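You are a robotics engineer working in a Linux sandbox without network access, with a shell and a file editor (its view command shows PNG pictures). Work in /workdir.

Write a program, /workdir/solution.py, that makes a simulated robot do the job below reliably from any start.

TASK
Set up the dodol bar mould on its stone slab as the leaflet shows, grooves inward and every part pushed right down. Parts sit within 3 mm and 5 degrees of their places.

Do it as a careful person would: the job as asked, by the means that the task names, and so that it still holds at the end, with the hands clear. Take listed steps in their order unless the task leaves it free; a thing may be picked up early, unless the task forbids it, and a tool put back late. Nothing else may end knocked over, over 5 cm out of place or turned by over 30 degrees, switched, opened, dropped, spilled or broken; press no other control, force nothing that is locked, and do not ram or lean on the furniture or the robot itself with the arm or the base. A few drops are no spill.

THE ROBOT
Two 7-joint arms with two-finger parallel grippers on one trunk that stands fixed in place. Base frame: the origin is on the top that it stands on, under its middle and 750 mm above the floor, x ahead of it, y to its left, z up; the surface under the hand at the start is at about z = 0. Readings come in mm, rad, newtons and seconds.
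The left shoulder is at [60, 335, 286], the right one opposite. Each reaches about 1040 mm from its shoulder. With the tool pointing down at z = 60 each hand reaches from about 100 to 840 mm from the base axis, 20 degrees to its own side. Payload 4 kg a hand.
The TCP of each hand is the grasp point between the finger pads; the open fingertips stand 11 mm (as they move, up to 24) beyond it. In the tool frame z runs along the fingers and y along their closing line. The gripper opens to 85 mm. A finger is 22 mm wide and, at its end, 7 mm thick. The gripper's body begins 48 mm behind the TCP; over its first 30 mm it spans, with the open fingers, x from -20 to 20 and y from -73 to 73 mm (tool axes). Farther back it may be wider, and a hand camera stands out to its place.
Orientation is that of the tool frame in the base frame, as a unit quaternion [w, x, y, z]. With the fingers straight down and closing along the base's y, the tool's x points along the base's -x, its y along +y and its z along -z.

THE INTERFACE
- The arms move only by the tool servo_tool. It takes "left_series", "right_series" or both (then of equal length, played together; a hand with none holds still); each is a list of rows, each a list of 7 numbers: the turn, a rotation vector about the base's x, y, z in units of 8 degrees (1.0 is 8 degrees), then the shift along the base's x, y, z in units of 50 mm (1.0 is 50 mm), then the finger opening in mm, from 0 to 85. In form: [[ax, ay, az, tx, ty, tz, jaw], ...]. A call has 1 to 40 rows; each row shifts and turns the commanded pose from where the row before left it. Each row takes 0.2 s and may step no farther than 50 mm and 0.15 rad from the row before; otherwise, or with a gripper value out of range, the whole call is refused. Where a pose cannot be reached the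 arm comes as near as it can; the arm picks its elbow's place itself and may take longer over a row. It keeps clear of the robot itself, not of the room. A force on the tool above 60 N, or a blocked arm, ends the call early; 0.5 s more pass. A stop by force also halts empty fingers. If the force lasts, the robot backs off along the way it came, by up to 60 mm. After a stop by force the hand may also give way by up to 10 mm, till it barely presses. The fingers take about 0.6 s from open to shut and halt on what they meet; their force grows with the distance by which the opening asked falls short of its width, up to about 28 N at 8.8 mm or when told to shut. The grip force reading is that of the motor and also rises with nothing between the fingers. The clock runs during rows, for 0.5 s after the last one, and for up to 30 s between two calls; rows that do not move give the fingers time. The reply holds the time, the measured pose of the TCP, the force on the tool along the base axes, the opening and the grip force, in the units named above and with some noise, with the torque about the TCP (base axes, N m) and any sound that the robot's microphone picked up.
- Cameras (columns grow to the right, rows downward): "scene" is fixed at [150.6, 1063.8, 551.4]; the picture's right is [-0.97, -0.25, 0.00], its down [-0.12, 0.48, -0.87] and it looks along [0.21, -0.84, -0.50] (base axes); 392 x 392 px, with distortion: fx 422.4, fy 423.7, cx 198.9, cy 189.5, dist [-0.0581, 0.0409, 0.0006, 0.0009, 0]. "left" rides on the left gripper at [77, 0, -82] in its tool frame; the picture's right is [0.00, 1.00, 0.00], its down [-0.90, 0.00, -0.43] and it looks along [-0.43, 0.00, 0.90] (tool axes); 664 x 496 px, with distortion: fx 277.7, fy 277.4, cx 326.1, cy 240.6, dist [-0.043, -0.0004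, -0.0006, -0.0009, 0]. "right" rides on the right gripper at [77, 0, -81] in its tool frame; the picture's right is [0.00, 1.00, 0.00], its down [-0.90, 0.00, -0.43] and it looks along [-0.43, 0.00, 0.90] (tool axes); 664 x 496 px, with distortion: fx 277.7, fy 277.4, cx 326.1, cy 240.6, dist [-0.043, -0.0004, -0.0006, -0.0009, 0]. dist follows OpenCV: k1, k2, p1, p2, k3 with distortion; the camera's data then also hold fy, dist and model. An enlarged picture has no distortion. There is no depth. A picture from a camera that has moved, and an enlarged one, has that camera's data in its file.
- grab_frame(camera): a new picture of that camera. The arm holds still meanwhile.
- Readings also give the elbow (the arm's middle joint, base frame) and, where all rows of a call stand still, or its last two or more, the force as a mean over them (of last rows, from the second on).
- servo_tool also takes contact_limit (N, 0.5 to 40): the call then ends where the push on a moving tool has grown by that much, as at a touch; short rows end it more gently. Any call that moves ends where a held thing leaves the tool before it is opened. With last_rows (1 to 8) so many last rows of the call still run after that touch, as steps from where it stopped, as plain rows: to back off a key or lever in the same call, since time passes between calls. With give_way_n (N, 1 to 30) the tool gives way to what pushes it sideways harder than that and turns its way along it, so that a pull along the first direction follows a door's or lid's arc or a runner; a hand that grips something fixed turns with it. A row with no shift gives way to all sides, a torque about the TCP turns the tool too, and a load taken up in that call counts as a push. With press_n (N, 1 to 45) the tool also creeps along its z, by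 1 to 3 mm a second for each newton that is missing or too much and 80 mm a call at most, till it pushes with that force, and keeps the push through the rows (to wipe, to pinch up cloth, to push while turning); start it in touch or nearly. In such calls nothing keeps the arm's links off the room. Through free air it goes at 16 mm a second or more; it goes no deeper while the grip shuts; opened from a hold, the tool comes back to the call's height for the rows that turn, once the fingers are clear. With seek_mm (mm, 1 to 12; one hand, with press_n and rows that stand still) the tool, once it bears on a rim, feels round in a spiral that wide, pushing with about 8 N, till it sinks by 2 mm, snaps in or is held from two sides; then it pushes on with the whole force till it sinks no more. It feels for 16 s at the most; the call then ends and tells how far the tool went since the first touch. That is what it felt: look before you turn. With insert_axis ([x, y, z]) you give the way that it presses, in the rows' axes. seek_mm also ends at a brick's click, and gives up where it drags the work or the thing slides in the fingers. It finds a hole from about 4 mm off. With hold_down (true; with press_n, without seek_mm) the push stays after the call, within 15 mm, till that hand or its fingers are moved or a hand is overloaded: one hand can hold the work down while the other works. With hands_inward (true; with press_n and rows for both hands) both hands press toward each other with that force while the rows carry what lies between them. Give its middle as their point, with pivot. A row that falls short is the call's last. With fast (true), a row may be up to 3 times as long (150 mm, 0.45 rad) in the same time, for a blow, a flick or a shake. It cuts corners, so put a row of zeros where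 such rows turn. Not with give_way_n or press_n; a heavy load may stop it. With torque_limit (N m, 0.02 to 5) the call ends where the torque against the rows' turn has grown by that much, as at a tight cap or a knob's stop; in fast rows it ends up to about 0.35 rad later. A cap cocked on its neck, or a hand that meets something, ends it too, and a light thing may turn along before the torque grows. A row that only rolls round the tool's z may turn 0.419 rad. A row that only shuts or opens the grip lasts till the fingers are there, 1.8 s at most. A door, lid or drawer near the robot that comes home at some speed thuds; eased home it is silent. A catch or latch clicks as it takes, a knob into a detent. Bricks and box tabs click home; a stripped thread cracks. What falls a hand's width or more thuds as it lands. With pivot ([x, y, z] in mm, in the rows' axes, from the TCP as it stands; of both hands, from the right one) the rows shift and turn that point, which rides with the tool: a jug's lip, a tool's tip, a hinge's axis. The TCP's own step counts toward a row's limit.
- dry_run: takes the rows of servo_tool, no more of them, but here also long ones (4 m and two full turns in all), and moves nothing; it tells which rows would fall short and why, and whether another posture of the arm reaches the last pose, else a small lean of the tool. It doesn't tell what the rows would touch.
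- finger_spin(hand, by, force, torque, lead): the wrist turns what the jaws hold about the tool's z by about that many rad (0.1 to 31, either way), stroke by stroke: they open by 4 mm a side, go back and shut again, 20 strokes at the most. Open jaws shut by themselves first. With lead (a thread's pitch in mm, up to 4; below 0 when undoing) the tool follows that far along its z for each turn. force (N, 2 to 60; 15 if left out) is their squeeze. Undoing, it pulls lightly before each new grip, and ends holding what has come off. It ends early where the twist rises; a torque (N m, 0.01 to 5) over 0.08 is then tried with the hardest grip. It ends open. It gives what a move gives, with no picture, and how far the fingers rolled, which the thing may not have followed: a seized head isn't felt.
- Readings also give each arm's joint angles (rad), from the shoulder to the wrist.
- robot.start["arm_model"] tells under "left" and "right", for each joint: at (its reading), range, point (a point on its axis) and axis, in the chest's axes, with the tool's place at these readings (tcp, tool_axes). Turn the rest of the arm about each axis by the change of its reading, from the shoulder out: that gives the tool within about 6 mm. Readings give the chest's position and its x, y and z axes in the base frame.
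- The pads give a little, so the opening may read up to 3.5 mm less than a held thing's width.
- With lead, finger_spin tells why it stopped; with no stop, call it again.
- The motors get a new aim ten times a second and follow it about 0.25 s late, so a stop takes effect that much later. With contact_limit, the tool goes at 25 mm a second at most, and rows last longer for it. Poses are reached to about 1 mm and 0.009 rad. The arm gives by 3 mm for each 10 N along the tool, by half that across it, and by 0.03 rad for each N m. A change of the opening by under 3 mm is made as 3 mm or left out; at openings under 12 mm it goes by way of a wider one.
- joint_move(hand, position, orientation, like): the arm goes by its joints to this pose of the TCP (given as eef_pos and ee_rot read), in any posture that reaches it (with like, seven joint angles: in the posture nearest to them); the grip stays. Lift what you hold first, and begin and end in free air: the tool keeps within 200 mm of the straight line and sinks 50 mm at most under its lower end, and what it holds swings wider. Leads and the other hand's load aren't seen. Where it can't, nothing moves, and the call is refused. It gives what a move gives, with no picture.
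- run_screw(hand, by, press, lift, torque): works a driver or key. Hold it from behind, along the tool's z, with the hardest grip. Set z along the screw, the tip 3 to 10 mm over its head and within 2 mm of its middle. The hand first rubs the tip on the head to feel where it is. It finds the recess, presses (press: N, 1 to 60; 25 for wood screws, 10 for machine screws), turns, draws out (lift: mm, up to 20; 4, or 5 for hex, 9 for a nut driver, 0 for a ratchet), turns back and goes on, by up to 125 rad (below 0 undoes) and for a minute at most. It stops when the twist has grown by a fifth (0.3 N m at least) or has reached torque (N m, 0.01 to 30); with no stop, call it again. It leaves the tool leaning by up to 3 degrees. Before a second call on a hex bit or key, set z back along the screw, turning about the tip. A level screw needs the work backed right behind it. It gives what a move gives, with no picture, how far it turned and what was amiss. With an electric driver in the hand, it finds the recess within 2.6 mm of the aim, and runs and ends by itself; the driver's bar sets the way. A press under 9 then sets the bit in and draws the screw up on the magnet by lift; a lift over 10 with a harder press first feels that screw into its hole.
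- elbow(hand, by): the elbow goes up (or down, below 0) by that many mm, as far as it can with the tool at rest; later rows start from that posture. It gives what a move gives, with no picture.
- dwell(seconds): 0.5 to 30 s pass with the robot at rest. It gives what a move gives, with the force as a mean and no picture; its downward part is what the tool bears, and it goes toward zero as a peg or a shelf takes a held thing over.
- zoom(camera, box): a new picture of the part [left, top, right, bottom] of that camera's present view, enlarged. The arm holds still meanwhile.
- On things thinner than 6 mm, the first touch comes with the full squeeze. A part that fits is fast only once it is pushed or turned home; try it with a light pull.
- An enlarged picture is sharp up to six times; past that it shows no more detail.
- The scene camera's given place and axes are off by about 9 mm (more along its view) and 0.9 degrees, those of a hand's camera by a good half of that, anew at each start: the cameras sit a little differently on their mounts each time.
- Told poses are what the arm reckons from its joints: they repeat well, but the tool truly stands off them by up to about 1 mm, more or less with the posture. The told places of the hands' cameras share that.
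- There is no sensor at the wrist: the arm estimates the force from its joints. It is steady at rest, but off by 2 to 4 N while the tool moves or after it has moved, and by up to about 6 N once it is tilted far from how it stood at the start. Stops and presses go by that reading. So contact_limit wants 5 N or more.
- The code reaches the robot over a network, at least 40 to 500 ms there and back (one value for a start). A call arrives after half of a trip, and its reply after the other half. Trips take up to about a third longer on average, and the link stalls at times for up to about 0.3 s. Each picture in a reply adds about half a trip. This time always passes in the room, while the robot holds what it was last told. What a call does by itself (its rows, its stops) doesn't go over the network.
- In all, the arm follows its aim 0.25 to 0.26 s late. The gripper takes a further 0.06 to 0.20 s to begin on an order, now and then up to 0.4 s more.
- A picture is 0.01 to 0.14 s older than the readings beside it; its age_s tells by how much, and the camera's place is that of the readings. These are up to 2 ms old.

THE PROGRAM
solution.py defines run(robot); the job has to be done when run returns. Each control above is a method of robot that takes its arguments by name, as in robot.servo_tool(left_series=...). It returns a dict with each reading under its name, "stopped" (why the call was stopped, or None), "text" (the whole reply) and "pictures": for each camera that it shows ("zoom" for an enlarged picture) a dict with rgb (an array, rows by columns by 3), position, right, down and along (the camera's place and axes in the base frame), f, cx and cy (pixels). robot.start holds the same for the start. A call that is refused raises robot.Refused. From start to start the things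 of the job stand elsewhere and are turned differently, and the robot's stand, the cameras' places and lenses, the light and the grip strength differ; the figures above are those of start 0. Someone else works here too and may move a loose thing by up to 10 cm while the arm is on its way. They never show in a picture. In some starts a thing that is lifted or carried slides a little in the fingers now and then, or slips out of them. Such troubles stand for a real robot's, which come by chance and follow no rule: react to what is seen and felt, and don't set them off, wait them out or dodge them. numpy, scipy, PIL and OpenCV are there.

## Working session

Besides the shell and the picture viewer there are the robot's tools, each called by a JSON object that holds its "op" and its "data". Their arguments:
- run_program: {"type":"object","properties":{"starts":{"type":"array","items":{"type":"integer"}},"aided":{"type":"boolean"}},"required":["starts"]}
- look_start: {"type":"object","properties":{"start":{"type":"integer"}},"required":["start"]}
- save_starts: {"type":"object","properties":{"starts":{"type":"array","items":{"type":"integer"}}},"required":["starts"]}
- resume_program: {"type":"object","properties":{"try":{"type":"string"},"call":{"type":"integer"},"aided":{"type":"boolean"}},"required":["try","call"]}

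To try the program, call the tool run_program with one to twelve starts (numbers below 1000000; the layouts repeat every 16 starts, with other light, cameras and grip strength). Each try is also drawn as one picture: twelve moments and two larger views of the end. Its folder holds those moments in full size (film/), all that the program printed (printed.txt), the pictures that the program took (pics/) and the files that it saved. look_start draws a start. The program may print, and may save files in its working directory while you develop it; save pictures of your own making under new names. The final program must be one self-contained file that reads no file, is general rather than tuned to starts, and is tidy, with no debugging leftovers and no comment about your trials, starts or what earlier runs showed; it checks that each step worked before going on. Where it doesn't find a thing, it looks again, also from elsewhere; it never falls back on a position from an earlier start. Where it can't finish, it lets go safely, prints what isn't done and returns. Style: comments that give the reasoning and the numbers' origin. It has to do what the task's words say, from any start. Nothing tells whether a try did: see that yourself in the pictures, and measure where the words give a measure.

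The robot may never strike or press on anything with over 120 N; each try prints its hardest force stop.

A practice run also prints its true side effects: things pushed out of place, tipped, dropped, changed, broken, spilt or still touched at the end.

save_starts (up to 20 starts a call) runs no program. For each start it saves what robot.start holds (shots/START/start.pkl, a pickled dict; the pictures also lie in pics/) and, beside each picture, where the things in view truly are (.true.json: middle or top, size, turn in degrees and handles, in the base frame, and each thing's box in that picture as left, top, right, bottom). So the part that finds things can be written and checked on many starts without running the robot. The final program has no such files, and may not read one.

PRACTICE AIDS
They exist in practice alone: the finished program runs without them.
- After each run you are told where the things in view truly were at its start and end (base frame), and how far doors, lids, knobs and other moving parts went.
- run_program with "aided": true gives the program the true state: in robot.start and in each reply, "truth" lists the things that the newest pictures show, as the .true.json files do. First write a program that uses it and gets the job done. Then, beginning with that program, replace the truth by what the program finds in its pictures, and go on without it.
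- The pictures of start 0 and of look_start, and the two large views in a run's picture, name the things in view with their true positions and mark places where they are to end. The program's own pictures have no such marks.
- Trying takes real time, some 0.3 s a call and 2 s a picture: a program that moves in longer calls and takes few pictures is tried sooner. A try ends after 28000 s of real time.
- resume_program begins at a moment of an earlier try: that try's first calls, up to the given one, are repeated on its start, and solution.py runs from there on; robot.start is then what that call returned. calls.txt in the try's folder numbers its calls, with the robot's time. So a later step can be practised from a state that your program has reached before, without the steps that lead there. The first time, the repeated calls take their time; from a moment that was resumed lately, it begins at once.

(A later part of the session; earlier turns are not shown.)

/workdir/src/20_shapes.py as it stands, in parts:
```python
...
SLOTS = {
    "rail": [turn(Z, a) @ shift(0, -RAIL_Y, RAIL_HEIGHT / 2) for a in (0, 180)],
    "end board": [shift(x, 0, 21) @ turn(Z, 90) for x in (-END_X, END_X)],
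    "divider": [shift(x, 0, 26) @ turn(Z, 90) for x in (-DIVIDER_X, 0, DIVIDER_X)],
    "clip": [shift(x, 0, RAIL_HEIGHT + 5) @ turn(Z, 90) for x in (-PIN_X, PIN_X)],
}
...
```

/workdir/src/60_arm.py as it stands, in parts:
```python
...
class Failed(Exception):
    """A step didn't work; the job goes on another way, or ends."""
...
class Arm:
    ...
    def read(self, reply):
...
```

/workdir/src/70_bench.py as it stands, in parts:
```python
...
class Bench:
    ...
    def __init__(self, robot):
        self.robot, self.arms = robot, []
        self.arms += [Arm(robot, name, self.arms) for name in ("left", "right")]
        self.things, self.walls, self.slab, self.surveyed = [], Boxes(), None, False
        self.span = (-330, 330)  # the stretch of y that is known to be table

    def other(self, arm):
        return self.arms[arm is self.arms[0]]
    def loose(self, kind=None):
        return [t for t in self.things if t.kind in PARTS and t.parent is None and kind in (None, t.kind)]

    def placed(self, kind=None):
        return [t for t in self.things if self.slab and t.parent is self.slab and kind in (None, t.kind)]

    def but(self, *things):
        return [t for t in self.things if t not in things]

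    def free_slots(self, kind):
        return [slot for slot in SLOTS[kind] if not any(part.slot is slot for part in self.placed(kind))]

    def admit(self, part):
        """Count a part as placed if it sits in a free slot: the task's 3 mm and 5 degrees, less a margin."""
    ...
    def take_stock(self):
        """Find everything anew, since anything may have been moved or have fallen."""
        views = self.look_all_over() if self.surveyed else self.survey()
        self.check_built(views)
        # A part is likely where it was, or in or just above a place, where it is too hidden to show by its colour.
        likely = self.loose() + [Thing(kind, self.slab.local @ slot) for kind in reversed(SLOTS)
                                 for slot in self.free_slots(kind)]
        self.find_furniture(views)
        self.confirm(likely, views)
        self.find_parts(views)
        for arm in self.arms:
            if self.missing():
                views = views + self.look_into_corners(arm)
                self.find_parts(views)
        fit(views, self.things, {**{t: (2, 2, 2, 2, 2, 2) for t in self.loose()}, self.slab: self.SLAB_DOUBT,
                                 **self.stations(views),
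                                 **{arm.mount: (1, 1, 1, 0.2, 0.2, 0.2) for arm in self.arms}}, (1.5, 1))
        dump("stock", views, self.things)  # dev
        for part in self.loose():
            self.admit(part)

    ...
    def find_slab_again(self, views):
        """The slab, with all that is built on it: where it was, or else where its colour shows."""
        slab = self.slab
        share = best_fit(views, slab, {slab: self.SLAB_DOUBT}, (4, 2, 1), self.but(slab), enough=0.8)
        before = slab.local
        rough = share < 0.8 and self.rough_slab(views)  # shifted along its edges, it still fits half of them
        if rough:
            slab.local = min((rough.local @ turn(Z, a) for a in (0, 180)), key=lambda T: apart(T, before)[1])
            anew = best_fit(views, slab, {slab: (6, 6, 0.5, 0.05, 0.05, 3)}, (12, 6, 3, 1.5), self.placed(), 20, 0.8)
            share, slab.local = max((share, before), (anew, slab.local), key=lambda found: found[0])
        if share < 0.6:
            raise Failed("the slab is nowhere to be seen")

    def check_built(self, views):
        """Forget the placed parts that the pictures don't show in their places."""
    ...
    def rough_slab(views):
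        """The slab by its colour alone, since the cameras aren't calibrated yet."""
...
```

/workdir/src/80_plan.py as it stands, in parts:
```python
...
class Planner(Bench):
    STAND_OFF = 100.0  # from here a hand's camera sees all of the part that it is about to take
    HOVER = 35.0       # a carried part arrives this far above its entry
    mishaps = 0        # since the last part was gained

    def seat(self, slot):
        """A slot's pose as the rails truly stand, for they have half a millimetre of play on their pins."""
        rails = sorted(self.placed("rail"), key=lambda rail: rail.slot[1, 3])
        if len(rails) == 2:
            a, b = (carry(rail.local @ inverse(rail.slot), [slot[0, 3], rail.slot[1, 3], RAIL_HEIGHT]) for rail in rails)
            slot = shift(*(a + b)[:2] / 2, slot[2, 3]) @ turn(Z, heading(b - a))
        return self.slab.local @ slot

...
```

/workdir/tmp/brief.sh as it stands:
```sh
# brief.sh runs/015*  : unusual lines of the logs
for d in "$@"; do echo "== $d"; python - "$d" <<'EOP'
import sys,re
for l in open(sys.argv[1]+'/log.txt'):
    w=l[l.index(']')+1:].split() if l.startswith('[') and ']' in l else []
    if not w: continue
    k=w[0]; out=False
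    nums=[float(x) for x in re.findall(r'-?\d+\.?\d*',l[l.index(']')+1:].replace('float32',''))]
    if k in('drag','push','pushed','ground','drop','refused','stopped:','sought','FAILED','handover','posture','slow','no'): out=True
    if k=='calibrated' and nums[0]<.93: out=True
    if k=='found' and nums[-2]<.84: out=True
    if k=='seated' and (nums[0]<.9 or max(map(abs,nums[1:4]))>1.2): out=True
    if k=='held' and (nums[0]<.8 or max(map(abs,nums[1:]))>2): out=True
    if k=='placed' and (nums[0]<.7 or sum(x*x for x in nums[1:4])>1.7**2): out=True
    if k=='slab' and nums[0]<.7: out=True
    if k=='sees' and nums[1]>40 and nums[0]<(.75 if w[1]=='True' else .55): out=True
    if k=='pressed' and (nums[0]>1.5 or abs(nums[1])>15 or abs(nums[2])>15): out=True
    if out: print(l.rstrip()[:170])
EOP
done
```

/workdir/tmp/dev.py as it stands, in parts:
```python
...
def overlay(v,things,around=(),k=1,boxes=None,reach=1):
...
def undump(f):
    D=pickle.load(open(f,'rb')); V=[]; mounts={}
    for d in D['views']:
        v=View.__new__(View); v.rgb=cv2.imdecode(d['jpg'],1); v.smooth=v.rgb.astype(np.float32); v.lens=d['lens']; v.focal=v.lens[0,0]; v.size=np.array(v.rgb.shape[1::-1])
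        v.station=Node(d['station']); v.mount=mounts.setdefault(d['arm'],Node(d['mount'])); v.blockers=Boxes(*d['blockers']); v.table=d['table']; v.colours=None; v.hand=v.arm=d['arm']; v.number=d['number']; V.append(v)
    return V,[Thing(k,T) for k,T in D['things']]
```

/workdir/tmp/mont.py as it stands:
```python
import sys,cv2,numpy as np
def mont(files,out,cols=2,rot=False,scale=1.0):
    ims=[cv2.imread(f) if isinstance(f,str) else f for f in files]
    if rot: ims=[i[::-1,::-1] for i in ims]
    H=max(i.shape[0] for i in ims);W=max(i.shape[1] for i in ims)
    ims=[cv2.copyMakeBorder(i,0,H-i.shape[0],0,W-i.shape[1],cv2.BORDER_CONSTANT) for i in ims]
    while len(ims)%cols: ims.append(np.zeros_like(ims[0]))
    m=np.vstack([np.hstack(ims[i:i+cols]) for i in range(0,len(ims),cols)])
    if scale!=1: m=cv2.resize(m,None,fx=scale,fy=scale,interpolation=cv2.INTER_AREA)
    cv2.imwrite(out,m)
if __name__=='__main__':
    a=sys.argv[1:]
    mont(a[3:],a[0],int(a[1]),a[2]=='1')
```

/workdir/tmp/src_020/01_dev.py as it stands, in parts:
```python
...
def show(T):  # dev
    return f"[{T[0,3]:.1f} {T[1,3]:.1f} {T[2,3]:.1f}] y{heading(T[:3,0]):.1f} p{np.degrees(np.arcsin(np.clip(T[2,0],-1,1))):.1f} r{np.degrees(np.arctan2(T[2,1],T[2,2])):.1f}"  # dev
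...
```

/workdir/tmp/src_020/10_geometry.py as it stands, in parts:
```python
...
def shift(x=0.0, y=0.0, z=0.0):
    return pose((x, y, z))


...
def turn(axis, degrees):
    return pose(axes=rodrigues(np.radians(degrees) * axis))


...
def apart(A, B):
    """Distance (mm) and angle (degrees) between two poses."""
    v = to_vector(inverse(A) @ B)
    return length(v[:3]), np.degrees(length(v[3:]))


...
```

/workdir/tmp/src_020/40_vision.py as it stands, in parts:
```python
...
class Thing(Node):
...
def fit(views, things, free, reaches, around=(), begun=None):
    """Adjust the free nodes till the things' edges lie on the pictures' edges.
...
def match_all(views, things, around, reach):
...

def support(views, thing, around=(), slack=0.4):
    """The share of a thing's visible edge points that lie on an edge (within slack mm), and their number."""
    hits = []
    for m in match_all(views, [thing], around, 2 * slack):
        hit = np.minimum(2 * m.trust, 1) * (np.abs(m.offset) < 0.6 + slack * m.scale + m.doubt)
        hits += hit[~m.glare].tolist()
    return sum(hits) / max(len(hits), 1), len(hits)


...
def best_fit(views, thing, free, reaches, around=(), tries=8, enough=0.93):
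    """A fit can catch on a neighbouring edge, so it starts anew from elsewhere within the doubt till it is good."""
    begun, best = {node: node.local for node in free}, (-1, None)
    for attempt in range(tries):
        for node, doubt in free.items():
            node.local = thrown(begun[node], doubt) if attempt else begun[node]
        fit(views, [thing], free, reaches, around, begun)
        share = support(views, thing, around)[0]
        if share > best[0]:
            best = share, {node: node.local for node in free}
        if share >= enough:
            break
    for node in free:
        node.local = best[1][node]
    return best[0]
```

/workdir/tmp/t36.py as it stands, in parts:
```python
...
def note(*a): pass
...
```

```bash
cd /workdir; grep "placed end\|FAILED\|likely\|found\|seated" runs/022_start105/log.txt | cut -c1-140; echo; grep placed runs/022_start108/log.txt | tail -9 | cut -c1-120; echo; for d in runs/022*; do echo $d $(grep "placed end" $d/log.txt | tail -2 | cut -d' ' -f6- | tr -s ' ' | sed 's/.*board//'); done
```

```text
[  105 p18] found rail [246.6 350.2 28.2] y76.5 p0.2 r0.2 (0.9718762208729529, 723)
[  111 p18] found rail [337.3 325.5 28.0] y71.6 p0.0 r-0.3 (0.979345462162073, 735)
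[  115 p18] found divider [290.1 -313.7 33.7] y90.0 p0.1 r-0.7 (0.9771241830065359, 306)
[  119 p18] found divider [234.5 -313.9 33.5] y90.1 p-0.3 r-0.5 (0.9777777777777777, 315)
[  123 p18] found divider [345.0 -313.7 33.2] y90.0 p-0.4 r-0.1 (0.9771986970684039, 307)
[  130 p18] found end board [512.5 -262.4 26.7] y-0.3 p-6.6 r-0.9 (0.896439503903357, 298)
[  133 p18] found end board [430.3 -401.8 28.1] y-124.5 p0.2 r0.5 (0.9650120226666331, 320)
[  141 p18] found clip [399.2 291.6 25.4] y-97.8 p0.6 r0.5 (0.921127453332057, 391)
[  149 p18] found clip [509.2 371.0 20.1] y-166.5 p4.1 r-1.1 (0.9329471831696893, 394)
[  188 p26]    seated 1.0 [ 0.32  0.12  0.18  0.24 -0.06  0.18]
[  222 p34]    seated 1.0 [-0.25  0.39  0.37 -0.51  0.03 -0.03]
[  265 p42]    seated 1.0 [-0.83 -0.18  0.71 -0.42  0.03 -0.22]
[  295 p50]    seated 0.93 [-0.63  0.5   0.37  0.6  -0.1  -0.04]
[  336 p58]    seated 0.99 [ 0.09 -0.52  0.77  0.01 -0.2   0.  ]
[  366 p66]    seated 1.0 [ 0.26 -0.27  0.6  -0.17 -0.14 -0.25]
[  396 p74]    seated 1.0 [-0.26 -0.36  0.54  0.   -0.17  0.03]
[  447 p86]    seated 0.98 [-0.22 -0.94  0.66  0.85 -0.08  0.35]
[  478 p94]    seated 0.97 [-0.36 -0.38  0.79 -0.29 -0.29  0.29]
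[  506 p100] placed end board 0.2 [ 0.23  0.12  0.1  -0.75  0.04 -0.02]
[  506 p100] placed end board 0.32 [ 0.48 -0.76  0.31 -0.52  0.03 -0.02]
[  506 p100] FAILED one end board is no longer in its place
[  551 p116] likely clip 0.57 [259.1 -21.7 69.1] y86.8 p-0.4 r178.3
[  551 p116] likely clip 0.9 [466.0 -21.1 73.2] y90.4 p-0.1 r-0.3
[  701 p128] found clip [253.5 -21.4 66.7] y-89.6 p-0.3 r172.8 (0.7981449462249315, 532)
[  702 p128] FAILED no loose end board is to be seen
[  755 p144] likely clip 0.84 [465.3 -21.2 67.7] y90.7 p0.0 r179.2
[  756 p144] likely clip 0.79 [254.4 -21.3 67.5] y-89.3 p0.1 r-179.5
[  756 p144] likely clip 0.81 [262.5 -21.4 71.3] y89.9 p1.5 r2.0
[  756 p144] likely clip 0.96 [465.9 -21.2 73.1] y90.4 p-0.2 r-0.8
[  756 p144] likely divider 0.6 [405.4 -22.0 52.7] y90.4 p1.0 r-6.2
[  757 p144] likely end board 0.52 [450.5 -22.2 50.6] y90.2 p-0.6 r3.7
[  854 p156] FAILED no loose end board is to be seen
[  905 p172] likely clip 0.83 [465.3 -21.2 67.6] y90.7 p-0.1 r179.2
[  906 p172] likely clip 0.79 [254.6 -21.4 67.6] y-89.3 p0.1 r-178.9
[  906 p172] likely clip 0.82 [263.3 -21.7 71.3] y90.0 p1.5 r-0.5
[  907 p172] likely clip 0.98 [465.9 -21.2 72.9] y90.7 p0.1 r-0.4
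[  907 p172] likely end board 0.54 [450.3 -22.2 50.7] y90.4 p-0.6 r3.9
[ 1022 p184] FAILED no loose end board is to be seen
[ 1079 p200] likely clip 0.85 [465.3 -21.2 67.9] y90.6 p-0.2 r178.8
[ 1080 p200] likely clip 0.78 [254.7 -21.3 67.6] y-89.3 p0.0 r-178.9
[ 1080 p200] likely clip 0.57 [262.1 -21.6 71.9] y88.5 p-0.8 r4.5
[ 1081 p200] likely divider 0.61 [405.6 -20.8 51.4] y89.7 p-1.1 r-6.4
[ 1082 p200] likely end board 0.51 [450.0 -22.1 50.9] y90.3 p-0.7 r4.9
[ 1116 p200] found clip [254.0 -21.4 68.1] y-90.0 p-0.4 r169.0 (0.788464226405715, 581)
[ 1211 p212] FAILED no loose end board is to be seen
[ 1265 p228] likely clip 0.83 [465.2 -21.1 67.7] y90.7 p-0.1 r179.4
[ 1266 p228] likely clip 0.78 [254.5 -21.2 67.5] y-89.3 p0.1 r-179.2
[ 1267 p228] likely clip 0.55 [266.2 -20.9 80.8] y90.6 p-0.2 r-90.3
[ 1267 p228] likely divider 0.61 [405.7 -22.0 51.7] y90.4 p0.8 r-6.3
[ 1268 p228] likely end board 0.54 [449.9 -22.0 51.2] y90.6 p-0.4 r4.6
[ 1373 p240] FAILED no loose end board is to be seen
[ 1427 p256] likely clip 0.84 [465.4 -21.1 67.7] y90.7 p-0.0 r179.3
[ 1428 p256] likely clip 0.79 [254.6 -21.2 67.5] y-89.4 p-0.0 r-179.0
[ 1428 p256] likely clip 0.54 [264.2 -21.6 81.5] y90.0 p0.0 r-89.5
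[ 1428 p256] likely clip 0.94 [466.0 -21.1 73.1] y90.2 p-0.1 r-1.0
[ 1428 p256] likely divider 0.61 [405.5 -22.0 52.4] y90.9 p2.0 r-6.0
[ 1429 p256] likely end board 0.54 [450.1 -22.1 51.2] y90.4 p-0.6 r4.5
[ 1529 p268] FAILED no loose end board is to be seen
[ 1579 p284] likely clip 0.98 [465.3 -21.2 72.8] y90.6 p0.0 r-0.1
[ 1580 p284] likely clip 0.98 [253.8 -21.4 72.7] y-89.4 p-0.1 r1.0
[ 1580 p284] likely divider 0.99 [398.5 -21.2 51.7] y90.1 p0.0 r-0.2
[ 1581 p284] likely end board 0.95 [276.5 -22.2 45.8] y90.2 p-0.0 r-0.8
[ 1581 p284] likely end board 1.0 [441.4 -22.4 46.9] y90.3 p-0.1 r-0.1
[ 1601 p290] placed end board 0.96 [-0.48  1.03 -1.01  0.05 -0.05  0.13]
[ 1601 p290] placed end board 0.98 [ 0.37  0.08 -0.24 -0.16  0.08  0.12]

[  879 p178] placed rail 0.92 [-0.69 -0.12  0.31 -0.32  0.06 -0.01]
[  879 p178] placed rail 0.89 [ 0.37 -0.45  0.19 -0.24  0.02  0.07]
[  879 p178] placed divider 0.97 [-0.02 -0.74  0.32 -0.07  0.02 -0.11]
[  879 p178] placed end board 0.92 [-0.37 -0.48 -0.02 -0.71 -0.09 -0.21]
[  879 p178] placed end board 0.97 [-0.51 -1.    0.23 -0.2  -0.13 -0.14]
[  879 p178] placed divider 0.93 [-0.1  -0.42  0.33  0.04  0.01 -0.11]
[  879 p178] placed divider 0.95 [-0.21 -0.38  0.19  0.08 -0.01  0.  ]
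[  879 p178] placed clip 0.99 [ 0.25 -1.25  0.46 -0.6  -0.12 -0.13]
[  879 p178] placed clip 0.99 [-0.55 -0.32  0.16 -0.58 -0.13 -0.05]

runs/022_start100 0.94 [ 0.39 -0.25 0.4 -0.16 -0.04 0.04] 0.99 [-0.14 0.13 0.29 0.12 0.08 0.02]
runs/022_start101 0.98 [ 0.3 -0.68 0.1 -0.03 0.09 0.54] 0.9 [ 0.02 -0.16 0.55 0.35 -0.1 0.59]
runs/022_start102 0.96 [-0.05 -0.95 0.62 -0.33 -0.01 0.11] 0.86 [ 0.11 -0.23 -0.18 0.22 0.02 0.04]
runs/022_start103 0.96 [ 0.3 -0.33 0.15 -0.1 0.14 -0.01] 0.91 [-0.07 0.14 0.58 0.31 -0.05 0.17]
runs/022_start104 0.94 [ 0.43 -0.88 0.64 -0.22 0.03 0.39] 0.79 [-0.31 0.14 -0.37 0.33 -0.1 0.34]
runs/022_start105 0.96 [-0.48 1.03 -1.01 0.05 -0.05 0.13] 0.98 [ 0.37 0.08 -0.24 -0.16 0.08 0.12]
runs/022_start106 0.97 [-0.36 0.33 0.31 -0.14 -0.06 0.18] 0.97 [-0.29 0.91 0.21 0.19 -0.03 0.2 ]
runs/022_start107 0.97 [-0.65 -0.04 0.53 0.24 0.04 0.29] 0.85 [-0.52 -0.37 0.27 0.29 0.1 0.11]
runs/022_start108 0.92 [-0.37 -0.48 -0.02 -0.71 -0.09 -0.21] 0.97 [-0.51 -1. 0.23 -0.2 -0.13 -0.14]
runs/022_start109 0.93 [-0.34 -0.26 0.58 0.19 -0.01 0.06] 0.97 [ 0.28 -0.67 0.37 -0.27 0.01 -0.25]
runs/022_start110 0.99 [ 0.42 -0.53 0.53 0.03 0.13 0.6 ] 0.98 [-0.84 0.18 0.16 0.36 0.03 0.23]
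runs/022_start111 0.98 [0.99 1.12 0.31 0.09 0.04 0.01] 0.93 [-0.19 0.47 0.42 -0.16 -0.08 0.02]
```

View /workdir/runs/022_start108/film.png

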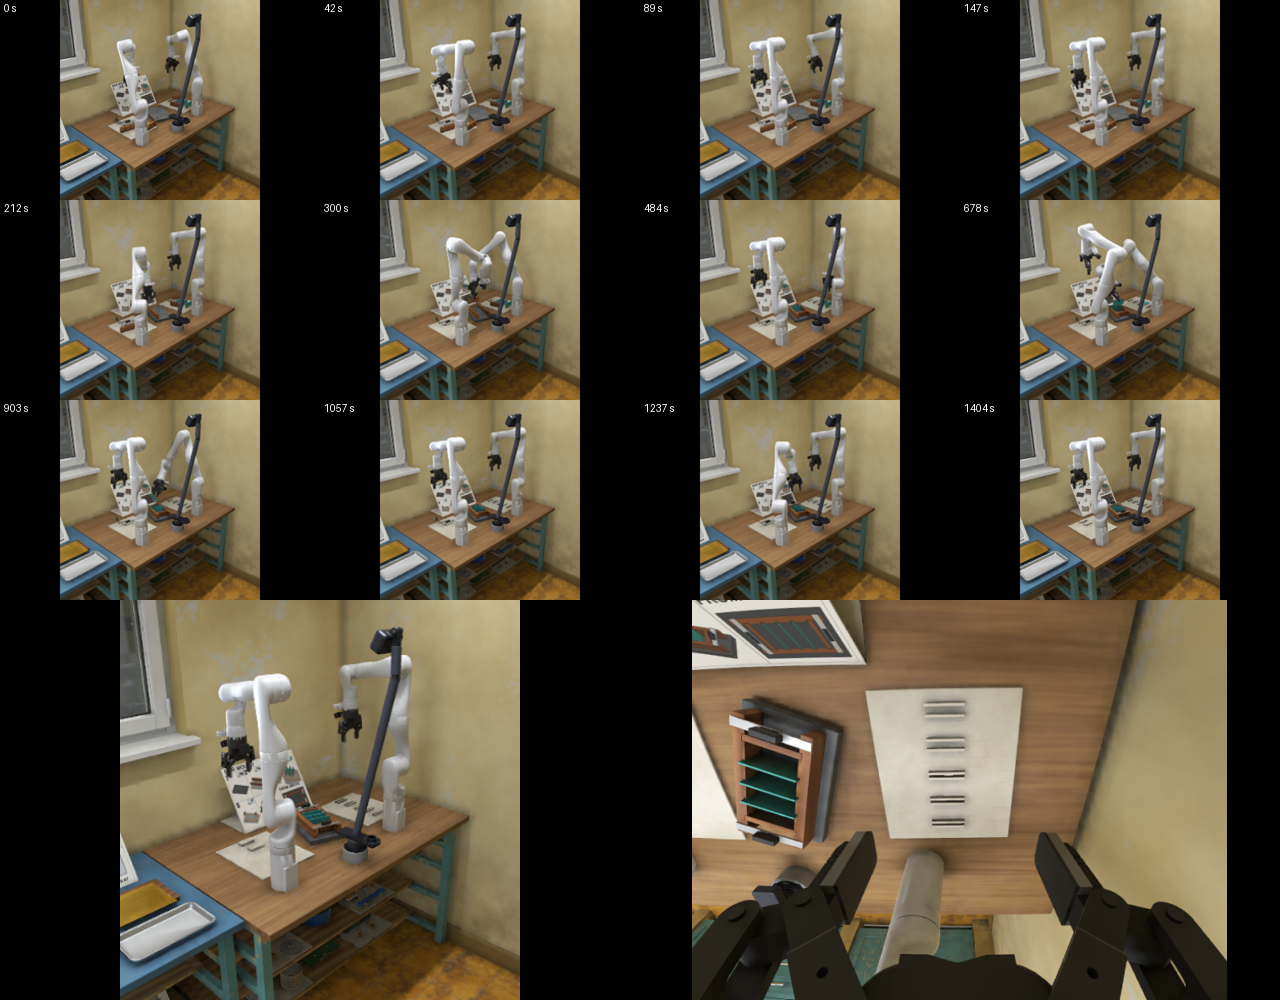

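```bash
cd /workdir && grep "slab \|placed\|calibrated\|furniture" runs/022_start105/log.txt | cut -c1-130 | head -48; ls runs/022_start105/*.pkl; cat tmp/t34.py; sed -n '80,100p' tmp/dev.py
```

```text
[   62 p18] calibrated left 0.95 [-1.27  4.73 -1.37] [358.6 -21.2 26.6] y0.1 p0.0 r-0.0
[   62 p18] calibrated right 0.99 [ 1.84 -1.44 -5.53] [359.8 -21.9 26.4] y0.1 p0.0 r-0.0
[   79 p18] furniture [('slab', '[359.1 -21.5 25.3] y0.2 p0.0 r-0.1'), ('leaflet', '[540.2 13.1 3.7] y-90.2 p0.2 r-29.8'), ('tray'
[  177 p22]    slab 0.97 [358.8 -21.2 25.3] y0.1 p0.0 r-0.1
[  211 p30]    slab 1.0 [358.7 -21.8 25.3] y0.2 p0.0 r-0.1
[  255 p38]    slab 1.0 [359.1 -21.4 25.3] y0.2 p0.0 r-0.1
[  285 p46]    slab 1.0 [359.2 -21.4 25.3] y0.2 p0.0 r-0.1
[  326 p54]    slab 0.99 [359.5 -21.2 25.3] y0.2 p0.0 r-0.1
[  356 p62]    slab 0.87 [359.2 -21.8 25.3] y0.2 p0.0 r-0.1
[  385 p70]    slab 0.84 [359.4 -21.5 25.3] y0.2 p0.0 r-0.1
[  425 p78]    slab 1.0 [359.4 -21.6 25.3] y0.1 p0.0 r-0.1
[  467 p90]    slab 0.99 [359.4 -21.2 25.3] y0.2 p0.0 r-0.1
[  505 p100] placed rail 0.77 [ 0.25 -0.04  0.24 -0.07 -0.12  0.01]
[  505 p100] placed rail 0.81 [ 0.2  -0.64  0.25 -0.39 -0.04  0.04]
[  506 p100] placed divider 0.71 [-0.05 -0.57 -0.15 -1.    0.01 -0.02]
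[  506 p100] placed divider 0.66 [-0.13  0.49  0.21 -0.97 -0.02  0.12]
[  506 p100] placed divider 0.36 [-0.01 -0.17 -0.25 -1.13  0.01 -0.05]
[  506 p100] placed end board 0.2 [ 0.23  0.12  0.1  -0.75  0.04 -0.02]
[  506 p100] placed end board 0.32 [ 0.48 -0.76  0.31 -0.52  0.03 -0.02]
[  506 p100] placed clip 0.5 [-0.1   0.89 -0.01 -0.18 -0.08 -0.18]
[  506 p100] placed clip 0.56 [ 0.07 -0.22 -0.37  0.04 -0.17 -0.09]
[  548 p116] placed rail 0.67 [ 0.4  -0.05  0.11 -0.03 -0.11  0.02]
[  548 p116] placed rail 0.73 [ 0.12 -0.56  0.09 -0.45 -0.04  0.02]
[  548 p116] placed divider 0.64 [-0.02  0.27  0.5  -1.17 -0.01  0.  ]
[  549 p116] placed divider 0.59 [-0.04  0.19  0.35 -0.91 -0.01  0.11]
[  549 p116] placed clip 0.48 [ 0.23 -0.9  -0.38  0.15  0.01 -0.3 ]
[  550 p116] furniture [('slab', '[364.9 -21.3 26.4] y0.1 p0.0 r-0.0'), ('leaflet', '[539.3 13.1 5.7] y-90.2 p0.0 r-30.2'), ('tray
[  753 p144] placed rail 0.74 [ 0.29 -0.07  0.06 -0.04 -0.07  0.01]
[  753 p144] placed rail 0.74 [ 0.3  -0.47 -0.03 -0.38 -0.01  0.01]
[  753 p144] placed divider 0.56 [-0.01  0.51 -0.16 -1.44 -0.01  0.02]
[  753 p144] placed divider 0.68 [-0.11  0.11 -0.25 -1.9  -0.04  0.06]
[  755 p144] furniture [('slab', '[365.1 -21.4 26.4] y0.1 p0.0 r-0.0'), ('leaflet', '[539.3 12.9 5.8] y-90.1 p0.0 r-30.1'), ('tray
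[  903 p172] placed rail 0.74 [ 0.51 -0.09  0.01 -0.01 -0.12  0.03]
[  903 p172] placed rail 0.76 [ 0.28 -0.44 -0.09 -0.45 -0.01  0.  ]
[  903 p172] placed divider 0.58 [-0.02  0.71 -0.17 -1.14  0.02  0.03]
[  904 p172] placed divider 0.64 [-0.22  0.01 -0.56 -1.72 -0.02  0.05]
[  905 p172] furniture [('slab', '[365.2 -21.5 26.4] y0.1 p0.0 r-0.0'), ('leaflet', '[539.3 12.9 5.9] y-90.2 p0.0 r-30.1'), ('tray
[ 1076 p200] placed rail 0.73 [-0.04 -0.12 -0.01 -0.04 -0.09  0.01]
[ 1076 p200] placed rail 0.75 [ 0.36 -0.39 -0.15 -0.39 -0.01  0.  ]
[ 1076 p200] placed divider 0.64 [ 0.13  0.08 -0.55 -0.42  0.07 -0.12]
[ 1076 p200] placed divider 0.65 [-0.24 -0.   -0.5  -1.84 -0.02  0.03]
[ 1079 p200] furniture [('slab', '[365.2 -21.4 26.4] y0.1 p0.0 r-0.0'), ('leaflet', '[539.2 12.5 6.4] y-90.2 p0.1 r-30.2'), ('tray
[ 1263 p228] placed rail 0.73 [ 0.02 -0.17 -0.05 -0.06 -0.09  0.02]
[ 1263 p228] placed rail 0.76 [ 0.28 -0.37 -0.18 -0.4  -0.04  0.  ]
[ 1263 p228] placed divider 0.59 [-0.    0.3   0.03 -0.99  0.05 -0.13]
[ 1263 p228] placed divider 0.6 [-0.09 -0.05 -0.55 -2.09  0.03 -0.03]
[ 1265 p228] furniture [('slab', '[365.0 -21.4 26.4] y0.1 p0.0 r-0.0'), ('leaflet', '[539.6 12.8 5.7] y-90.1 p0.1 r-30.1'), ('tray
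[ 1425 p256] placed rail 0.74 [ 0.44 -0.22 -0.05 -0.1  -0.07  0.01]
runs/022_start105/d018_stock.pkl
runs/022_start105/d128_stock.pkl
runs/022_start105/d156_stock.pkl
runs/022_start105/d184_stock.pkl
runs/022_start105/d212_stock.pkl
runs/022_start105/d240_stock.pkl
runs/022_start105/d268_stock.pkl
runs/022_start105/d284_stock.pkl
exec(open('/workdir/tmp/dev.py').read())
for f in sys.argv[1:]:
    V,T=undump(f); B=Bench.__new__(Bench); B.slab=T[0]; B.things=T; B.arms=[]
    for t in B.loose(): B.admit(t)
    true=B.slab.local; out=[]
    for k in range(4):
        a=DICE.uniform(0,7); B.slab.local=shift(*DICE.uniform(6,100)*np.array([np.cos(a),np.sin(a),0]))@true@turn(Z,DICE.uniform(-20,20)); t0=time.time()
        try: B.find_slab_again(V); out.append('%.1f/%.1f %.0fs'%(*apart(true,B.slab.local),time.time()-t0))
        except Failed: out.append('FAIL')
    print(f[9:21],len(B.placed()),out,flush=True)
    for d in D['views']:
        v=View.__new__(View); v.rgb=cv2.imdecode(d['jpg'],1); v.smooth=v.rgb.astype(np.float32); v.lens=d['lens']; v.focal=v.lens[0,0]; v.size=np.array(v.rgb.shape[1::-1])
        v.station=Node(d['station']); v.mount=mounts.setdefault(d['arm'],Node(d['mount'])); v.blockers=Boxes(*d['blockers']); v.table=d['table']; v.colours=None; v.hand=v.arm=d['arm']; v.number=d['number']; V.append(v)
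    return V,[Thing(k,T) for k,T in D['things']]
```

```bash
cd /workdir && export OMP_NUM_THREADS=1 && cat > tmp/t38.py <<'E'
exec(open('/workdir/tmp/dev.py').read())
V,T=undump('runs/022_start105/d284_stock.pkl'); B=Bench.__new__(Bench); B.slab=T[0]; B.things=T; B.arms=[]
for t in B.loose(): B.admit(t)
print(show(B.slab.local),len(B.placed()))
S=B.slab; true=S.local; W=V[5:8]+V[13:16]
for dx in (0,2,4,6,8,-3,-6):
    S.local=shift(dx)@true; a=support(W,S,B.but(S)); 
    fit(W,[S],{S:B.SLAB_DOUBT},(4,2,1),B.but(S)); print(dx,a,show(S.local),support(W,S,B.but(S)))
S.local=true
cv2.imwrite('tmp/m.jpg',np.vstack([np.hstack([overlay(v,[S],T,k=2)[100:700,300:1000] for v in W[i:i+2]]) for i in (0,4)]))
E
python tmp/t38.py
```

```text
[359.6 -21.6 26.4] y0.1 p0.0 r-0.0 9
0 (0.9261003130373835, 476) [359.0 -21.6 26.4] y0.1 p0.0 r-0.0 (0.9217524918801615, 478)
2 (0.821461452940475, 477) [359.0 -21.6 26.4] y0.1 p0.0 r-0.0 (0.9259154545961563, 478)
4 (0.8744769874476988, 478) [365.2 -21.6 26.4] y0.1 p0.0 r-0.0 (0.8568060307463468, 478)
6 (0.8535808128417786, 478) [365.3 -21.6 26.4] y0.1 p0.0 r-0.0 (0.8566582380369243, 478)
8 (0.8160989279360891, 477) [365.4 -21.6 26.4] y0.1 p0.0 r-0.0 (0.8605656559076394, 478)
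-3 (0.8238856902412398, 477) [359.0 -21.6 26.4] y0.1 p0.0 r-0.0 (0.9221744577256207, 478)
-6 (0.8535835791114235, 478) [352.8 -21.7 26.4] y0.1 p0.0 r-0.0 (0.8568183504247218, 479)
```

View /workdir/tmp/m.jpg

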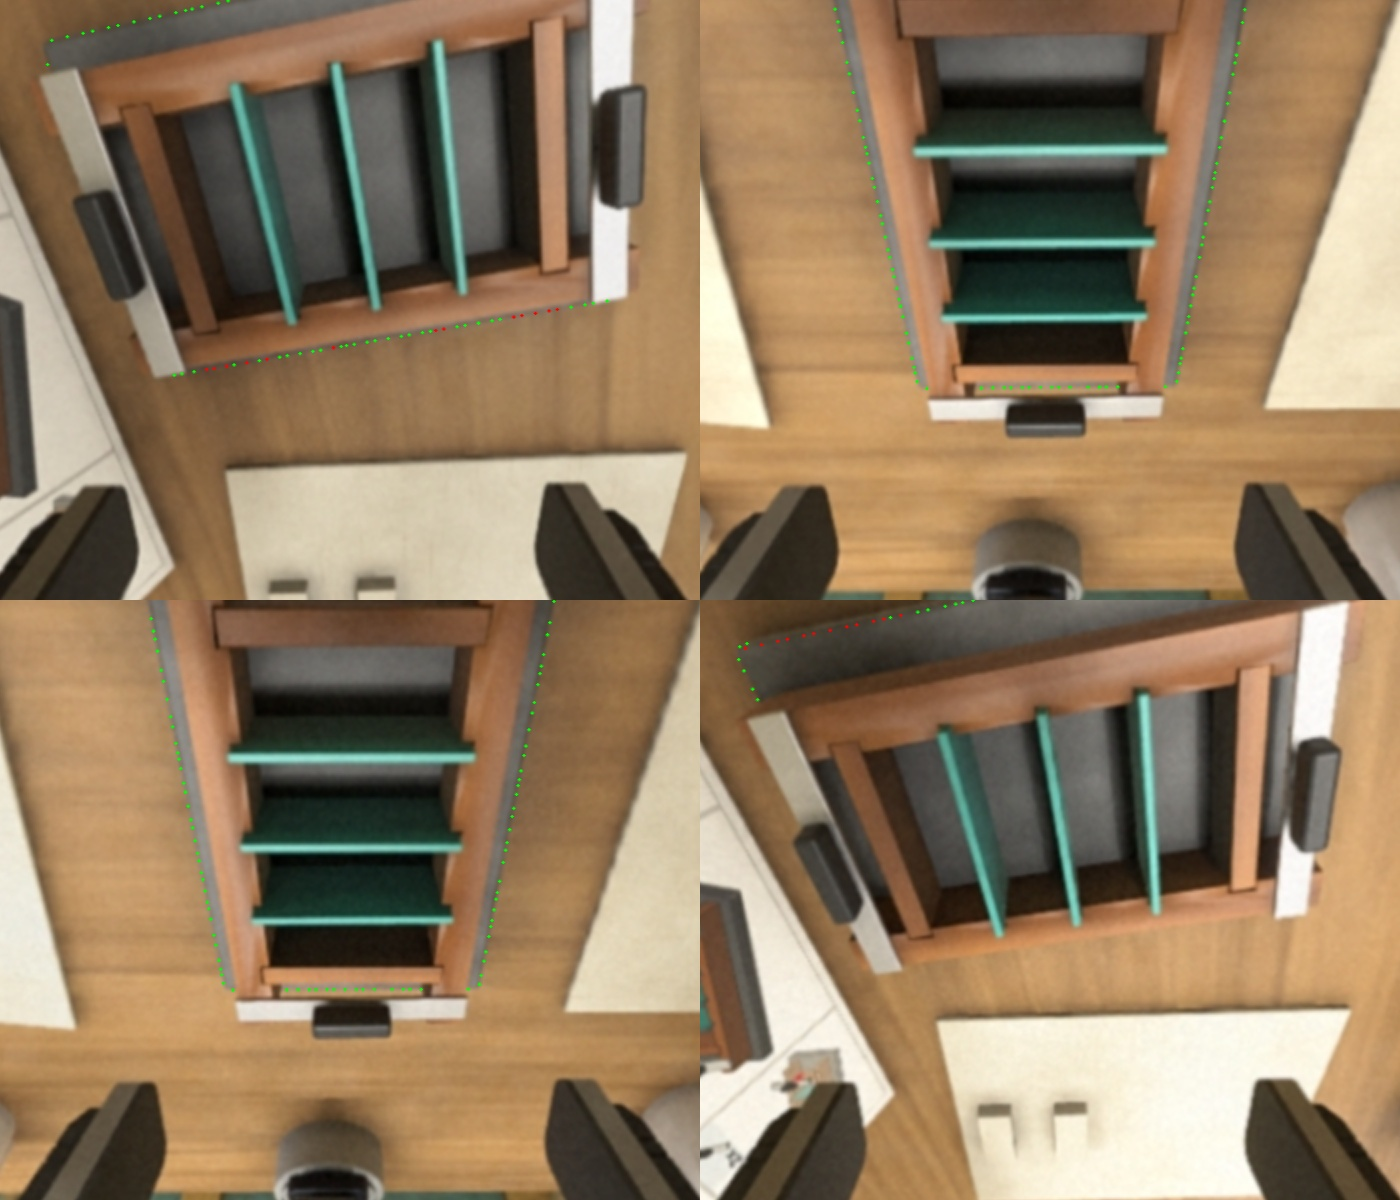

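```bash
cd /workdir && python - <<'E'
p='src/40_vision.py'; s=open(p).read()
s=s.replace('''def support(views, thing, around=(), slack=0.4):''','''def with_riders(thing, around):
    """A thing and what is built on it, which hides its edges but has edges of its own."""
    return [thing, *(t for t in around if t.parent is thing)]


def support(views, thing, around=(), slack=0.4):''')
s=s.replace("for m in match_all(views, [thing], around, 2 * slack):","for m in match_all(views, with_riders(thing, around), around, 2 * slack):")
s=s.replace("        fit(views, [thing], free, reaches, around, begun)\n        share = support","        fit(views, with_riders(thing, around), free, reaches, around, begun)\n        share = support")
open(p,'w').write(s)
p='src/70_bench.py'; s=open(p).read()
old=s[s.index("        share = best_fit(views, slab, {slab: self.SLAB_DOUBT}, (4, 2, 1)"):s.index("        if share < 0.6:\n            raise Failed(\"the slab is nowhere to be seen\")\n\n    def check_built")]
new='''        share = best_fit(views, slab, {slab: self.SLAB_DOUBT}, (2, 1.5, 1), self.but(slab), enough=0.88)
        before = slab.local
        note("slab again", share, show(before))  # dev
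        rough = share < 0.88 and self.rough_slab(views)  # shifted along its edges, it still fits most of them
        if rough:
            slab.local = min((rough.local @ turn(Z, a) for a in (0, 180)), key=lambda T: apart(T, before)[1])
            anew = best_fit(views, slab, {slab: (6, 6, 0.5, 0.05, 0.05, 3)}, (12, 6, 3, 1.5), self.placed(), 20, 0.88)
            share, slab.local = max((share, before), (anew, slab.local), key=lambda found: found[0])
'''
s=s.replace(old,new)
open(p,'w').write(s)
E
export OMP_NUM_THREADS=1 OPENBLAS_NUM_THREADS=1; python tmp/t38.py
sed -i 's/DICE.uniform(6,100)/[0,5,DICE.uniform(6,15),DICE.uniform(15,100)][k]/; s/DICE.uniform(-20,20)/DICE.uniform(-20,20)*(k==3)/' tmp/t34.py
(python tmp/t34.py runs/022_start105/d284* runs/022_start100/d*pkl runs/022_start104/d*pkl > tmp/o1 2>&1 & python tmp/t34.py runs/022_start10[68]/d*pkl > tmp/o2 2>&1; wait); cat tmp/o1 tmp/o2 | grep -v "slab again"; cat tmp/o1 tmp/o2 | grep "slab again" | awk 'NR%4==1{printf "%s ", $6}'
```

```text
[359.6 -21.6 26.4] y0.1 p0.0 r-0.0 9
0 (0.9504653733151303, 4684) [359.0 -21.6 26.4] y0.1 p0.0 r-0.0 (0.9426083708423543, 4665)
2 (0.6409600760946215, 4654) [359.0 -21.6 26.4] y0.1 p0.0 r-0.0 (0.9439621173935401, 4665)
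4 (0.5561763991917364, 4626) [365.2 -21.6 26.4] y0.1 p0.0 r-0.0 (0.5526794485075786, 4619)
6 (0.5196317305310642, 4620) [365.3 -21.6 26.4] y0.1 p0.0 r-0.0 (0.5460286890338072, 4618)
8 (0.49328770858044874, 4618) [365.4 -21.6 26.4] y0.1 p0.0 r-0.0 (0.5410050707087921, 4619)
-3 (0.543225182682237, 4701) [359.0 -21.6 26.4] y0.1 p0.0 r-0.0 (0.9406197326665815, 4667)
-6 (0.48017328119814023, 4754) [352.8 -21.7 26.4] y0.1 p0.0 r-0.0 (0.43314199820505983, 4763)
start105/d28 9 ['0.0/0.0 1s', '0.0/0.0 8s', '0.0/0.0 9s', '0.0/0.0 5s']
start100/d01 0 ['0.0/0.0 0s', '0.0/0.0 0s', '0.0/0.0 0s', '0.1/0.0 1s']
start100/d04 1 ['0.0/0.0 0s', '0.0/0.0 0s', '0.0/0.1 1s', '0.0/0.1 1s']
start100/d06 1 ['0.0/0.0 0s', '0.0/0.0 1s', '0.0/0.0 1s', '0.0/0.0 1s']
start100/d11 5 ['0.0/0.0 0s', '0.0/0.0 3s', '0.0/0.0 3s', '0.0/0.0 3s']
start104/d01 0 ['0.0/0.0 0s', '0.0/0.0 0s', '0.1/0.1 1s', '0.1/0.1 1s']
start104/d04 1 ['0.0/0.0 0s', '0.0/0.0 0s', '0.1/0.1 2s', '0.1/0.1 2s']
start104/d07 3 ['0.0/0.0 0s', '0.9/0.0 1s', '0.0/0.1 4s', '0.0/0.1 4s']
start104/d11 5 ['0.0/0.0 1s', '0.0/0.0 1s', '0.0/0.1 5s', '0.0/0.1 7s']
start106/d01 0 ['0.0/0.0 0s', '0.0/0.0 0s', '0.1/0.0 2s', '0.1/0.0 1s']
start106/d08 5 ['0.0/0.0 0s', '0.2/0.0 0s', '0.1/0.0 5s', '0.1/0.0 4s']
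start106/d12 7 ['0.0/0.0 1s', '0.1/0.0 3s', '0.1/0.1 5s', '0.1/0.1 5s']
start108/d01 0 ['0.0/0.0 0s', '0.0/0.0 0s', '0.1/0.1 2s', '0.1/0.1 1s']
start108/d08 5 ['0.0/0.0 0s', '0.0/0.0 2s', '0.1/0.1 4s', '0.1/0.1 5s']
start108/d10 6 ['0.0/0.0 1s', '0.9/0.0 1s', '0.1/0.1 6s', '0.1/0.1 5s']
start108/d13 7 ['0.0/0.0 1s', '0.5/0.0 3s', '0.1/0.1 6s', '0.1/0.1 5s']
start108/d16 8 ['0.0/0.0 1s', '0.1/0.1 6s', '0.1/0.1 6s', '0.1/0.1 6s']
0.95 0.99 0.98 0.99 0.94 0.99 0.97 0.95 0.93 0.99 0.94 0.94 0.98 0.95 0.95 0.94 0.94 
```

```bash
cd /workdir && python - <<'E'
p='src/70_bench.py'; s=open(p).read()
s=s.replace('''            share, slab.local = max((share, before), (anew, slab.local), key=lambda found: found[0])
        if share < 0.6:
''','''            slab.local = slab.local if anew > share else before
        if support(views, Thing("slab", slab.local), self.but(slab))[0] < 0.6:  # by itself, as parts may have come off
''')
s=s.replace('''        # A part is likely where it was, or in or just above a place, where it is too hidden to show by its colour.
        likely = self.loose() + [Thing(kind, self.slab.local @ slot) for kind in reversed(SLOTS)
                                 for slot in self.free_slots(kind)]
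''','''        # A part is likely where it was, though after three mishaps in a row that belief may be their cause.
        likely = self.loose() if self.mishaps % 3 else []
        # Or it is in or just above a place, where it is too hidden to show by its colour.
        likely += [Thing(kind, self.slab.local @ slot) for kind in reversed(SLOTS) for slot in self.free_slots(kind)]
''')
s=s.replace('''        self.span = (-330, 330)  # the stretch of y that is known to be table
''','''        self.span = (-330, 330)  # the stretch of y that is known to be table
        self.mishaps = 0         # since the last part was gained
''')
open(p,'w').write(s)
p='src/80_plan.py'; s=open(p).read()
s=s.replace("    mishaps = 0        # since the last part was gained\n","")
open(p,'w').write(s)
E
grep -n "mishaps" tmp/sim.py tmp/t*.py | head; bash tmp/brief.sh runs/022_start10[0-46-9] runs/022_start11* | grep -v "slow\|posture\|no view" | cut -c1-140
```

```text
tmp/t23.py:39:        out.append(f'push {p.opening} {(inverse(j.slab.local)[:3,:3]@p.way)[:2].round()} z{p.tool[2,2]:.2f}'); part.local=shift(*p.way)@part.local; j.mishaps+=1
== runs/022_start100
[  153 p22]    held 0.98 [-0.07 -0.21 -3.74 -0.23 -0.19  0.06]
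[  178 p28]    stopped: left servo_tool stopped in row 5 (left hand): the held thing left the tool; the commanded pose is now the measured o
[  178 p28] FAILED the rail slipped out of the fingers
[  246 p46]    stopped: left servo_tool stopped in row 7 (left hand): the held thing left the tool; the commanded pose is now the measured o
[  246 p46] FAILED the rail slipped out of the fingers
[  423 p98]    stopped: right joint_move stopped (right hand): the held thing left the tool; the commanded pose is now the measured one
[  423 p98] FAILED the right arm was stopped on its way: stopped (right hand): the held thing left the tool; the commanded pose is now the m
[  517 p126]    ground 3.83 [0.1 0.  1.7] [ 348.4  -271.92   31.71]
[  520 p126] handover [361.3 -18.3 185.2] y169.3 p10.2 r135.9 [-30.2 0.0 25.9] y180.0 p-15.0 r180.0
[  536 p128]    held 0.92 [ 0.18 -6.14  0.32  0.1   0.2   0.48]
[  563 p132]    held 0.99 [ 1.47 -0.16 -2.08  0.01 -4.   -0.1 ]
== runs/022_start101
== runs/022_start102
[  293 p49]    seated 0.85 [-0.51 -0.46  0.34  0.23 -0.14 -0.04]
[  396 p71]    stopped: right servo_tool stopped in row 8 (right hand): the force on the tool changed by as much as was asked; the commanded
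== runs/022_start103
== runs/022_start104
[  202 p18] found rail [201.4 242.8 29.6] y-99.4 p0.7 r0.1 (0.8142486068608057, 887)
[  270 p28]    stopped: left servo_tool stopped in row 5 (left hand): the held thing left the tool; the commanded pose is now the measured o
[  270 p28] FAILED the rail slipped out of the fingers
[  394 p60]    seated 0.89 [-0.5  -0.62  0.48  0.54 -0.13  0.  ]
[  407 p62]    stopped: right joint_move stopped (right hand): the held thing left the tool; the commanded pose is now the measured one
[  407 p62] FAILED the right arm was stopped on its way: stopped (right hand): the held thing left the tool; the commanded pose is now the m
[  476 p82]    held 0.65 [ 0.2  -0.05 -5.08  0.05  2.25 -0.11]
[  476 p82]    held 0.89 [ 0.4  -0.13 -8.94  0.18 -0.42  0.15]
[  532 p100]    stopped: right servo_tool stopped in row 6 (right hand): the held thing left the tool; the commanded pose is now the measure
[  532 p100] FAILED the divider slipped out of the fingers
[  601 p120]    held 0.68 [-2.09  0.1  -0.75  0.71 -0.15 -0.16]
[  601 p120]    held 0.99 [-2.09  0.2  -8.39  0.24 -0.63 -0.06]
[  628 p128]    held 1.0 [ 0.2  -0.01 -2.16  0.07 -2.65  0.  ]
[  673 p140]    seated 1.0 [-0.86 -1.54  0.24 -0.36 -0.17  0.32]
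== runs/022_start106
[  265 p30]    held 0.95 [-0.41 -0.82 -4.05 -0.01  4.14  0.06]
[  395 p64]    stopped: right joint_move stopped (right hand): the held thing left the tool; the commanded pose is now the measured one
[  395 p64] FAILED the right arm was stopped on its way: stopped (right hand): the held thing left the tool; the commanded pose is now the m
[  498 p90]    ground 3.83 [-1.3  2.1  0.1] [ 293.04 -367.37   26.99]
[  502 p90] handover [361.3 -18.0 184.2] y169.8 p10.8 r132.7 [-30.2 -0.0 -25.9] y180.0 p15.0 r0.0
[  513 p92]    held 0.81 [ 1.07  2.24  0.64 -1.11  0.1  -0.42]
[  516 p94]    held 0.77 [ 0.41  0.24 -0.07 -1.36 -0.09  0.41]
[  563 p104]    stopped: left servo_tool stopped in row 4 (left hand): the held thing left the tool; the commanded pose is now the measured 
[  563 p104] FAILED the clip slipped out of the fingers
[  638 p124]    held 0.89 [ 0.28  0.23 -2.28  0.12 -0.1  -0.29]
[  657 p130] handover [331.5 19.1 187.7] y-180.0 p-0.4 r-135.0 [-0.0 0.0 27.0] y180.0 p-0.0 r180.0
[  678 p132]    held 0.88 [-2.62  1.56 -0.21 -0.5  -0.04 -1.52]
[  705 p136]    held 0.7 [-1.17 -0.02 -1.04  0.   -0.95 -0.35]
[  705 p136]    held 0.98 [ 3.17  0.   -4.87  0.04  2.96 -0.21]
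[  716 p140]    seated 0.99 [0.6  1.22 0.26 0.77 0.07 0.2 ]
== runs/022_start107
== runs/022_start108
[  202 p22]    held 0.99 [ 0.6  -0.21 -2.38 -0.04  2.06  0.19]
[  237 p30]    held 0.97 [ 0.38  0.35 -3.49  0.07 -0.39  0.11]
[  272 p38]    held 1.0 [-0.06 -0.07 -3.68 -0.07 -0.46  0.06]
[  387 p64]    stopped: right joint_move stopped (right hand): the held thing left the tool; the commanded pose is now the measured one
[  387 p64] FAILED the right arm was stopped on its way: stopped (right hand): the held thing left the tool; the commanded pose is now the m
[  529 p92]    ground 3.83 [1.3 1.1 6.7] [ 273.82 -411.77   36.76]
[  532 p92] handover [360.7 -21.8 188.4] y170.0 p10.1 r133.9 [30.2 0.0 25.9] y180.0 p15.0 r180.0
[  534 p92]    stopped: right joint_move stopped (right hand): the held thing left the tool; the commanded pose is now the measured one
[  534 p92] FAILED the right arm was stopped on its way: stopped (right hand): the held thing left the tool; the commanded pose is now the m
[  599 p110]    stopped: right servo_tool stopped in row 6 (right hand): the force on the tool changed by as much as was asked; the commande
[  599 p110]    ground 3.83 [-0.7  0.3  0.7] [ 266.87 -305.05   28.11]
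[  603 p110] handover [360.5 -22.2 188.8] y170.0 p10.1 r133.9 [30.2 0.0 25.9] y180.0 p15.0 r180.0
[  656 p120]    seated 1.0 [-0.93 -1.52  0.35 -2.09 -0.1  -0.1 ]
[  669 p122]    stopped: left servo_tool stopped in row 6 (left hand): the held thing left the tool; the commanded pose is now the measured 
[  669 p122] FAILED the clip slipped out of the fingers
[  768 p146]    seated 0.92 [ 0.37 -1.23  0.04 -0.39 -0.19 -0.23]
[  774 p148]    stopped: left servo_tool stopped in row 5 (left hand): the held thing left the tool; the commanded pose is now the measured 
[  774 p148] FAILED the clip slipped out of the fingers
== runs/022_start109
[  338 p52]    stopped: right servo_tool stopped in row 5 (right hand): the held thing left the tool; the commanded pose is now the measured
[  338 p52] FAILED the divider slipped out of the fingers
== runs/022_start110
[  310 p46] handover [350.0 -28.5 300.5] y-90.0 p-67.5 r180.0 [-0.0 -0.0 -20.0] y180.0 p0.0 r0.0
== runs/022_start111
```

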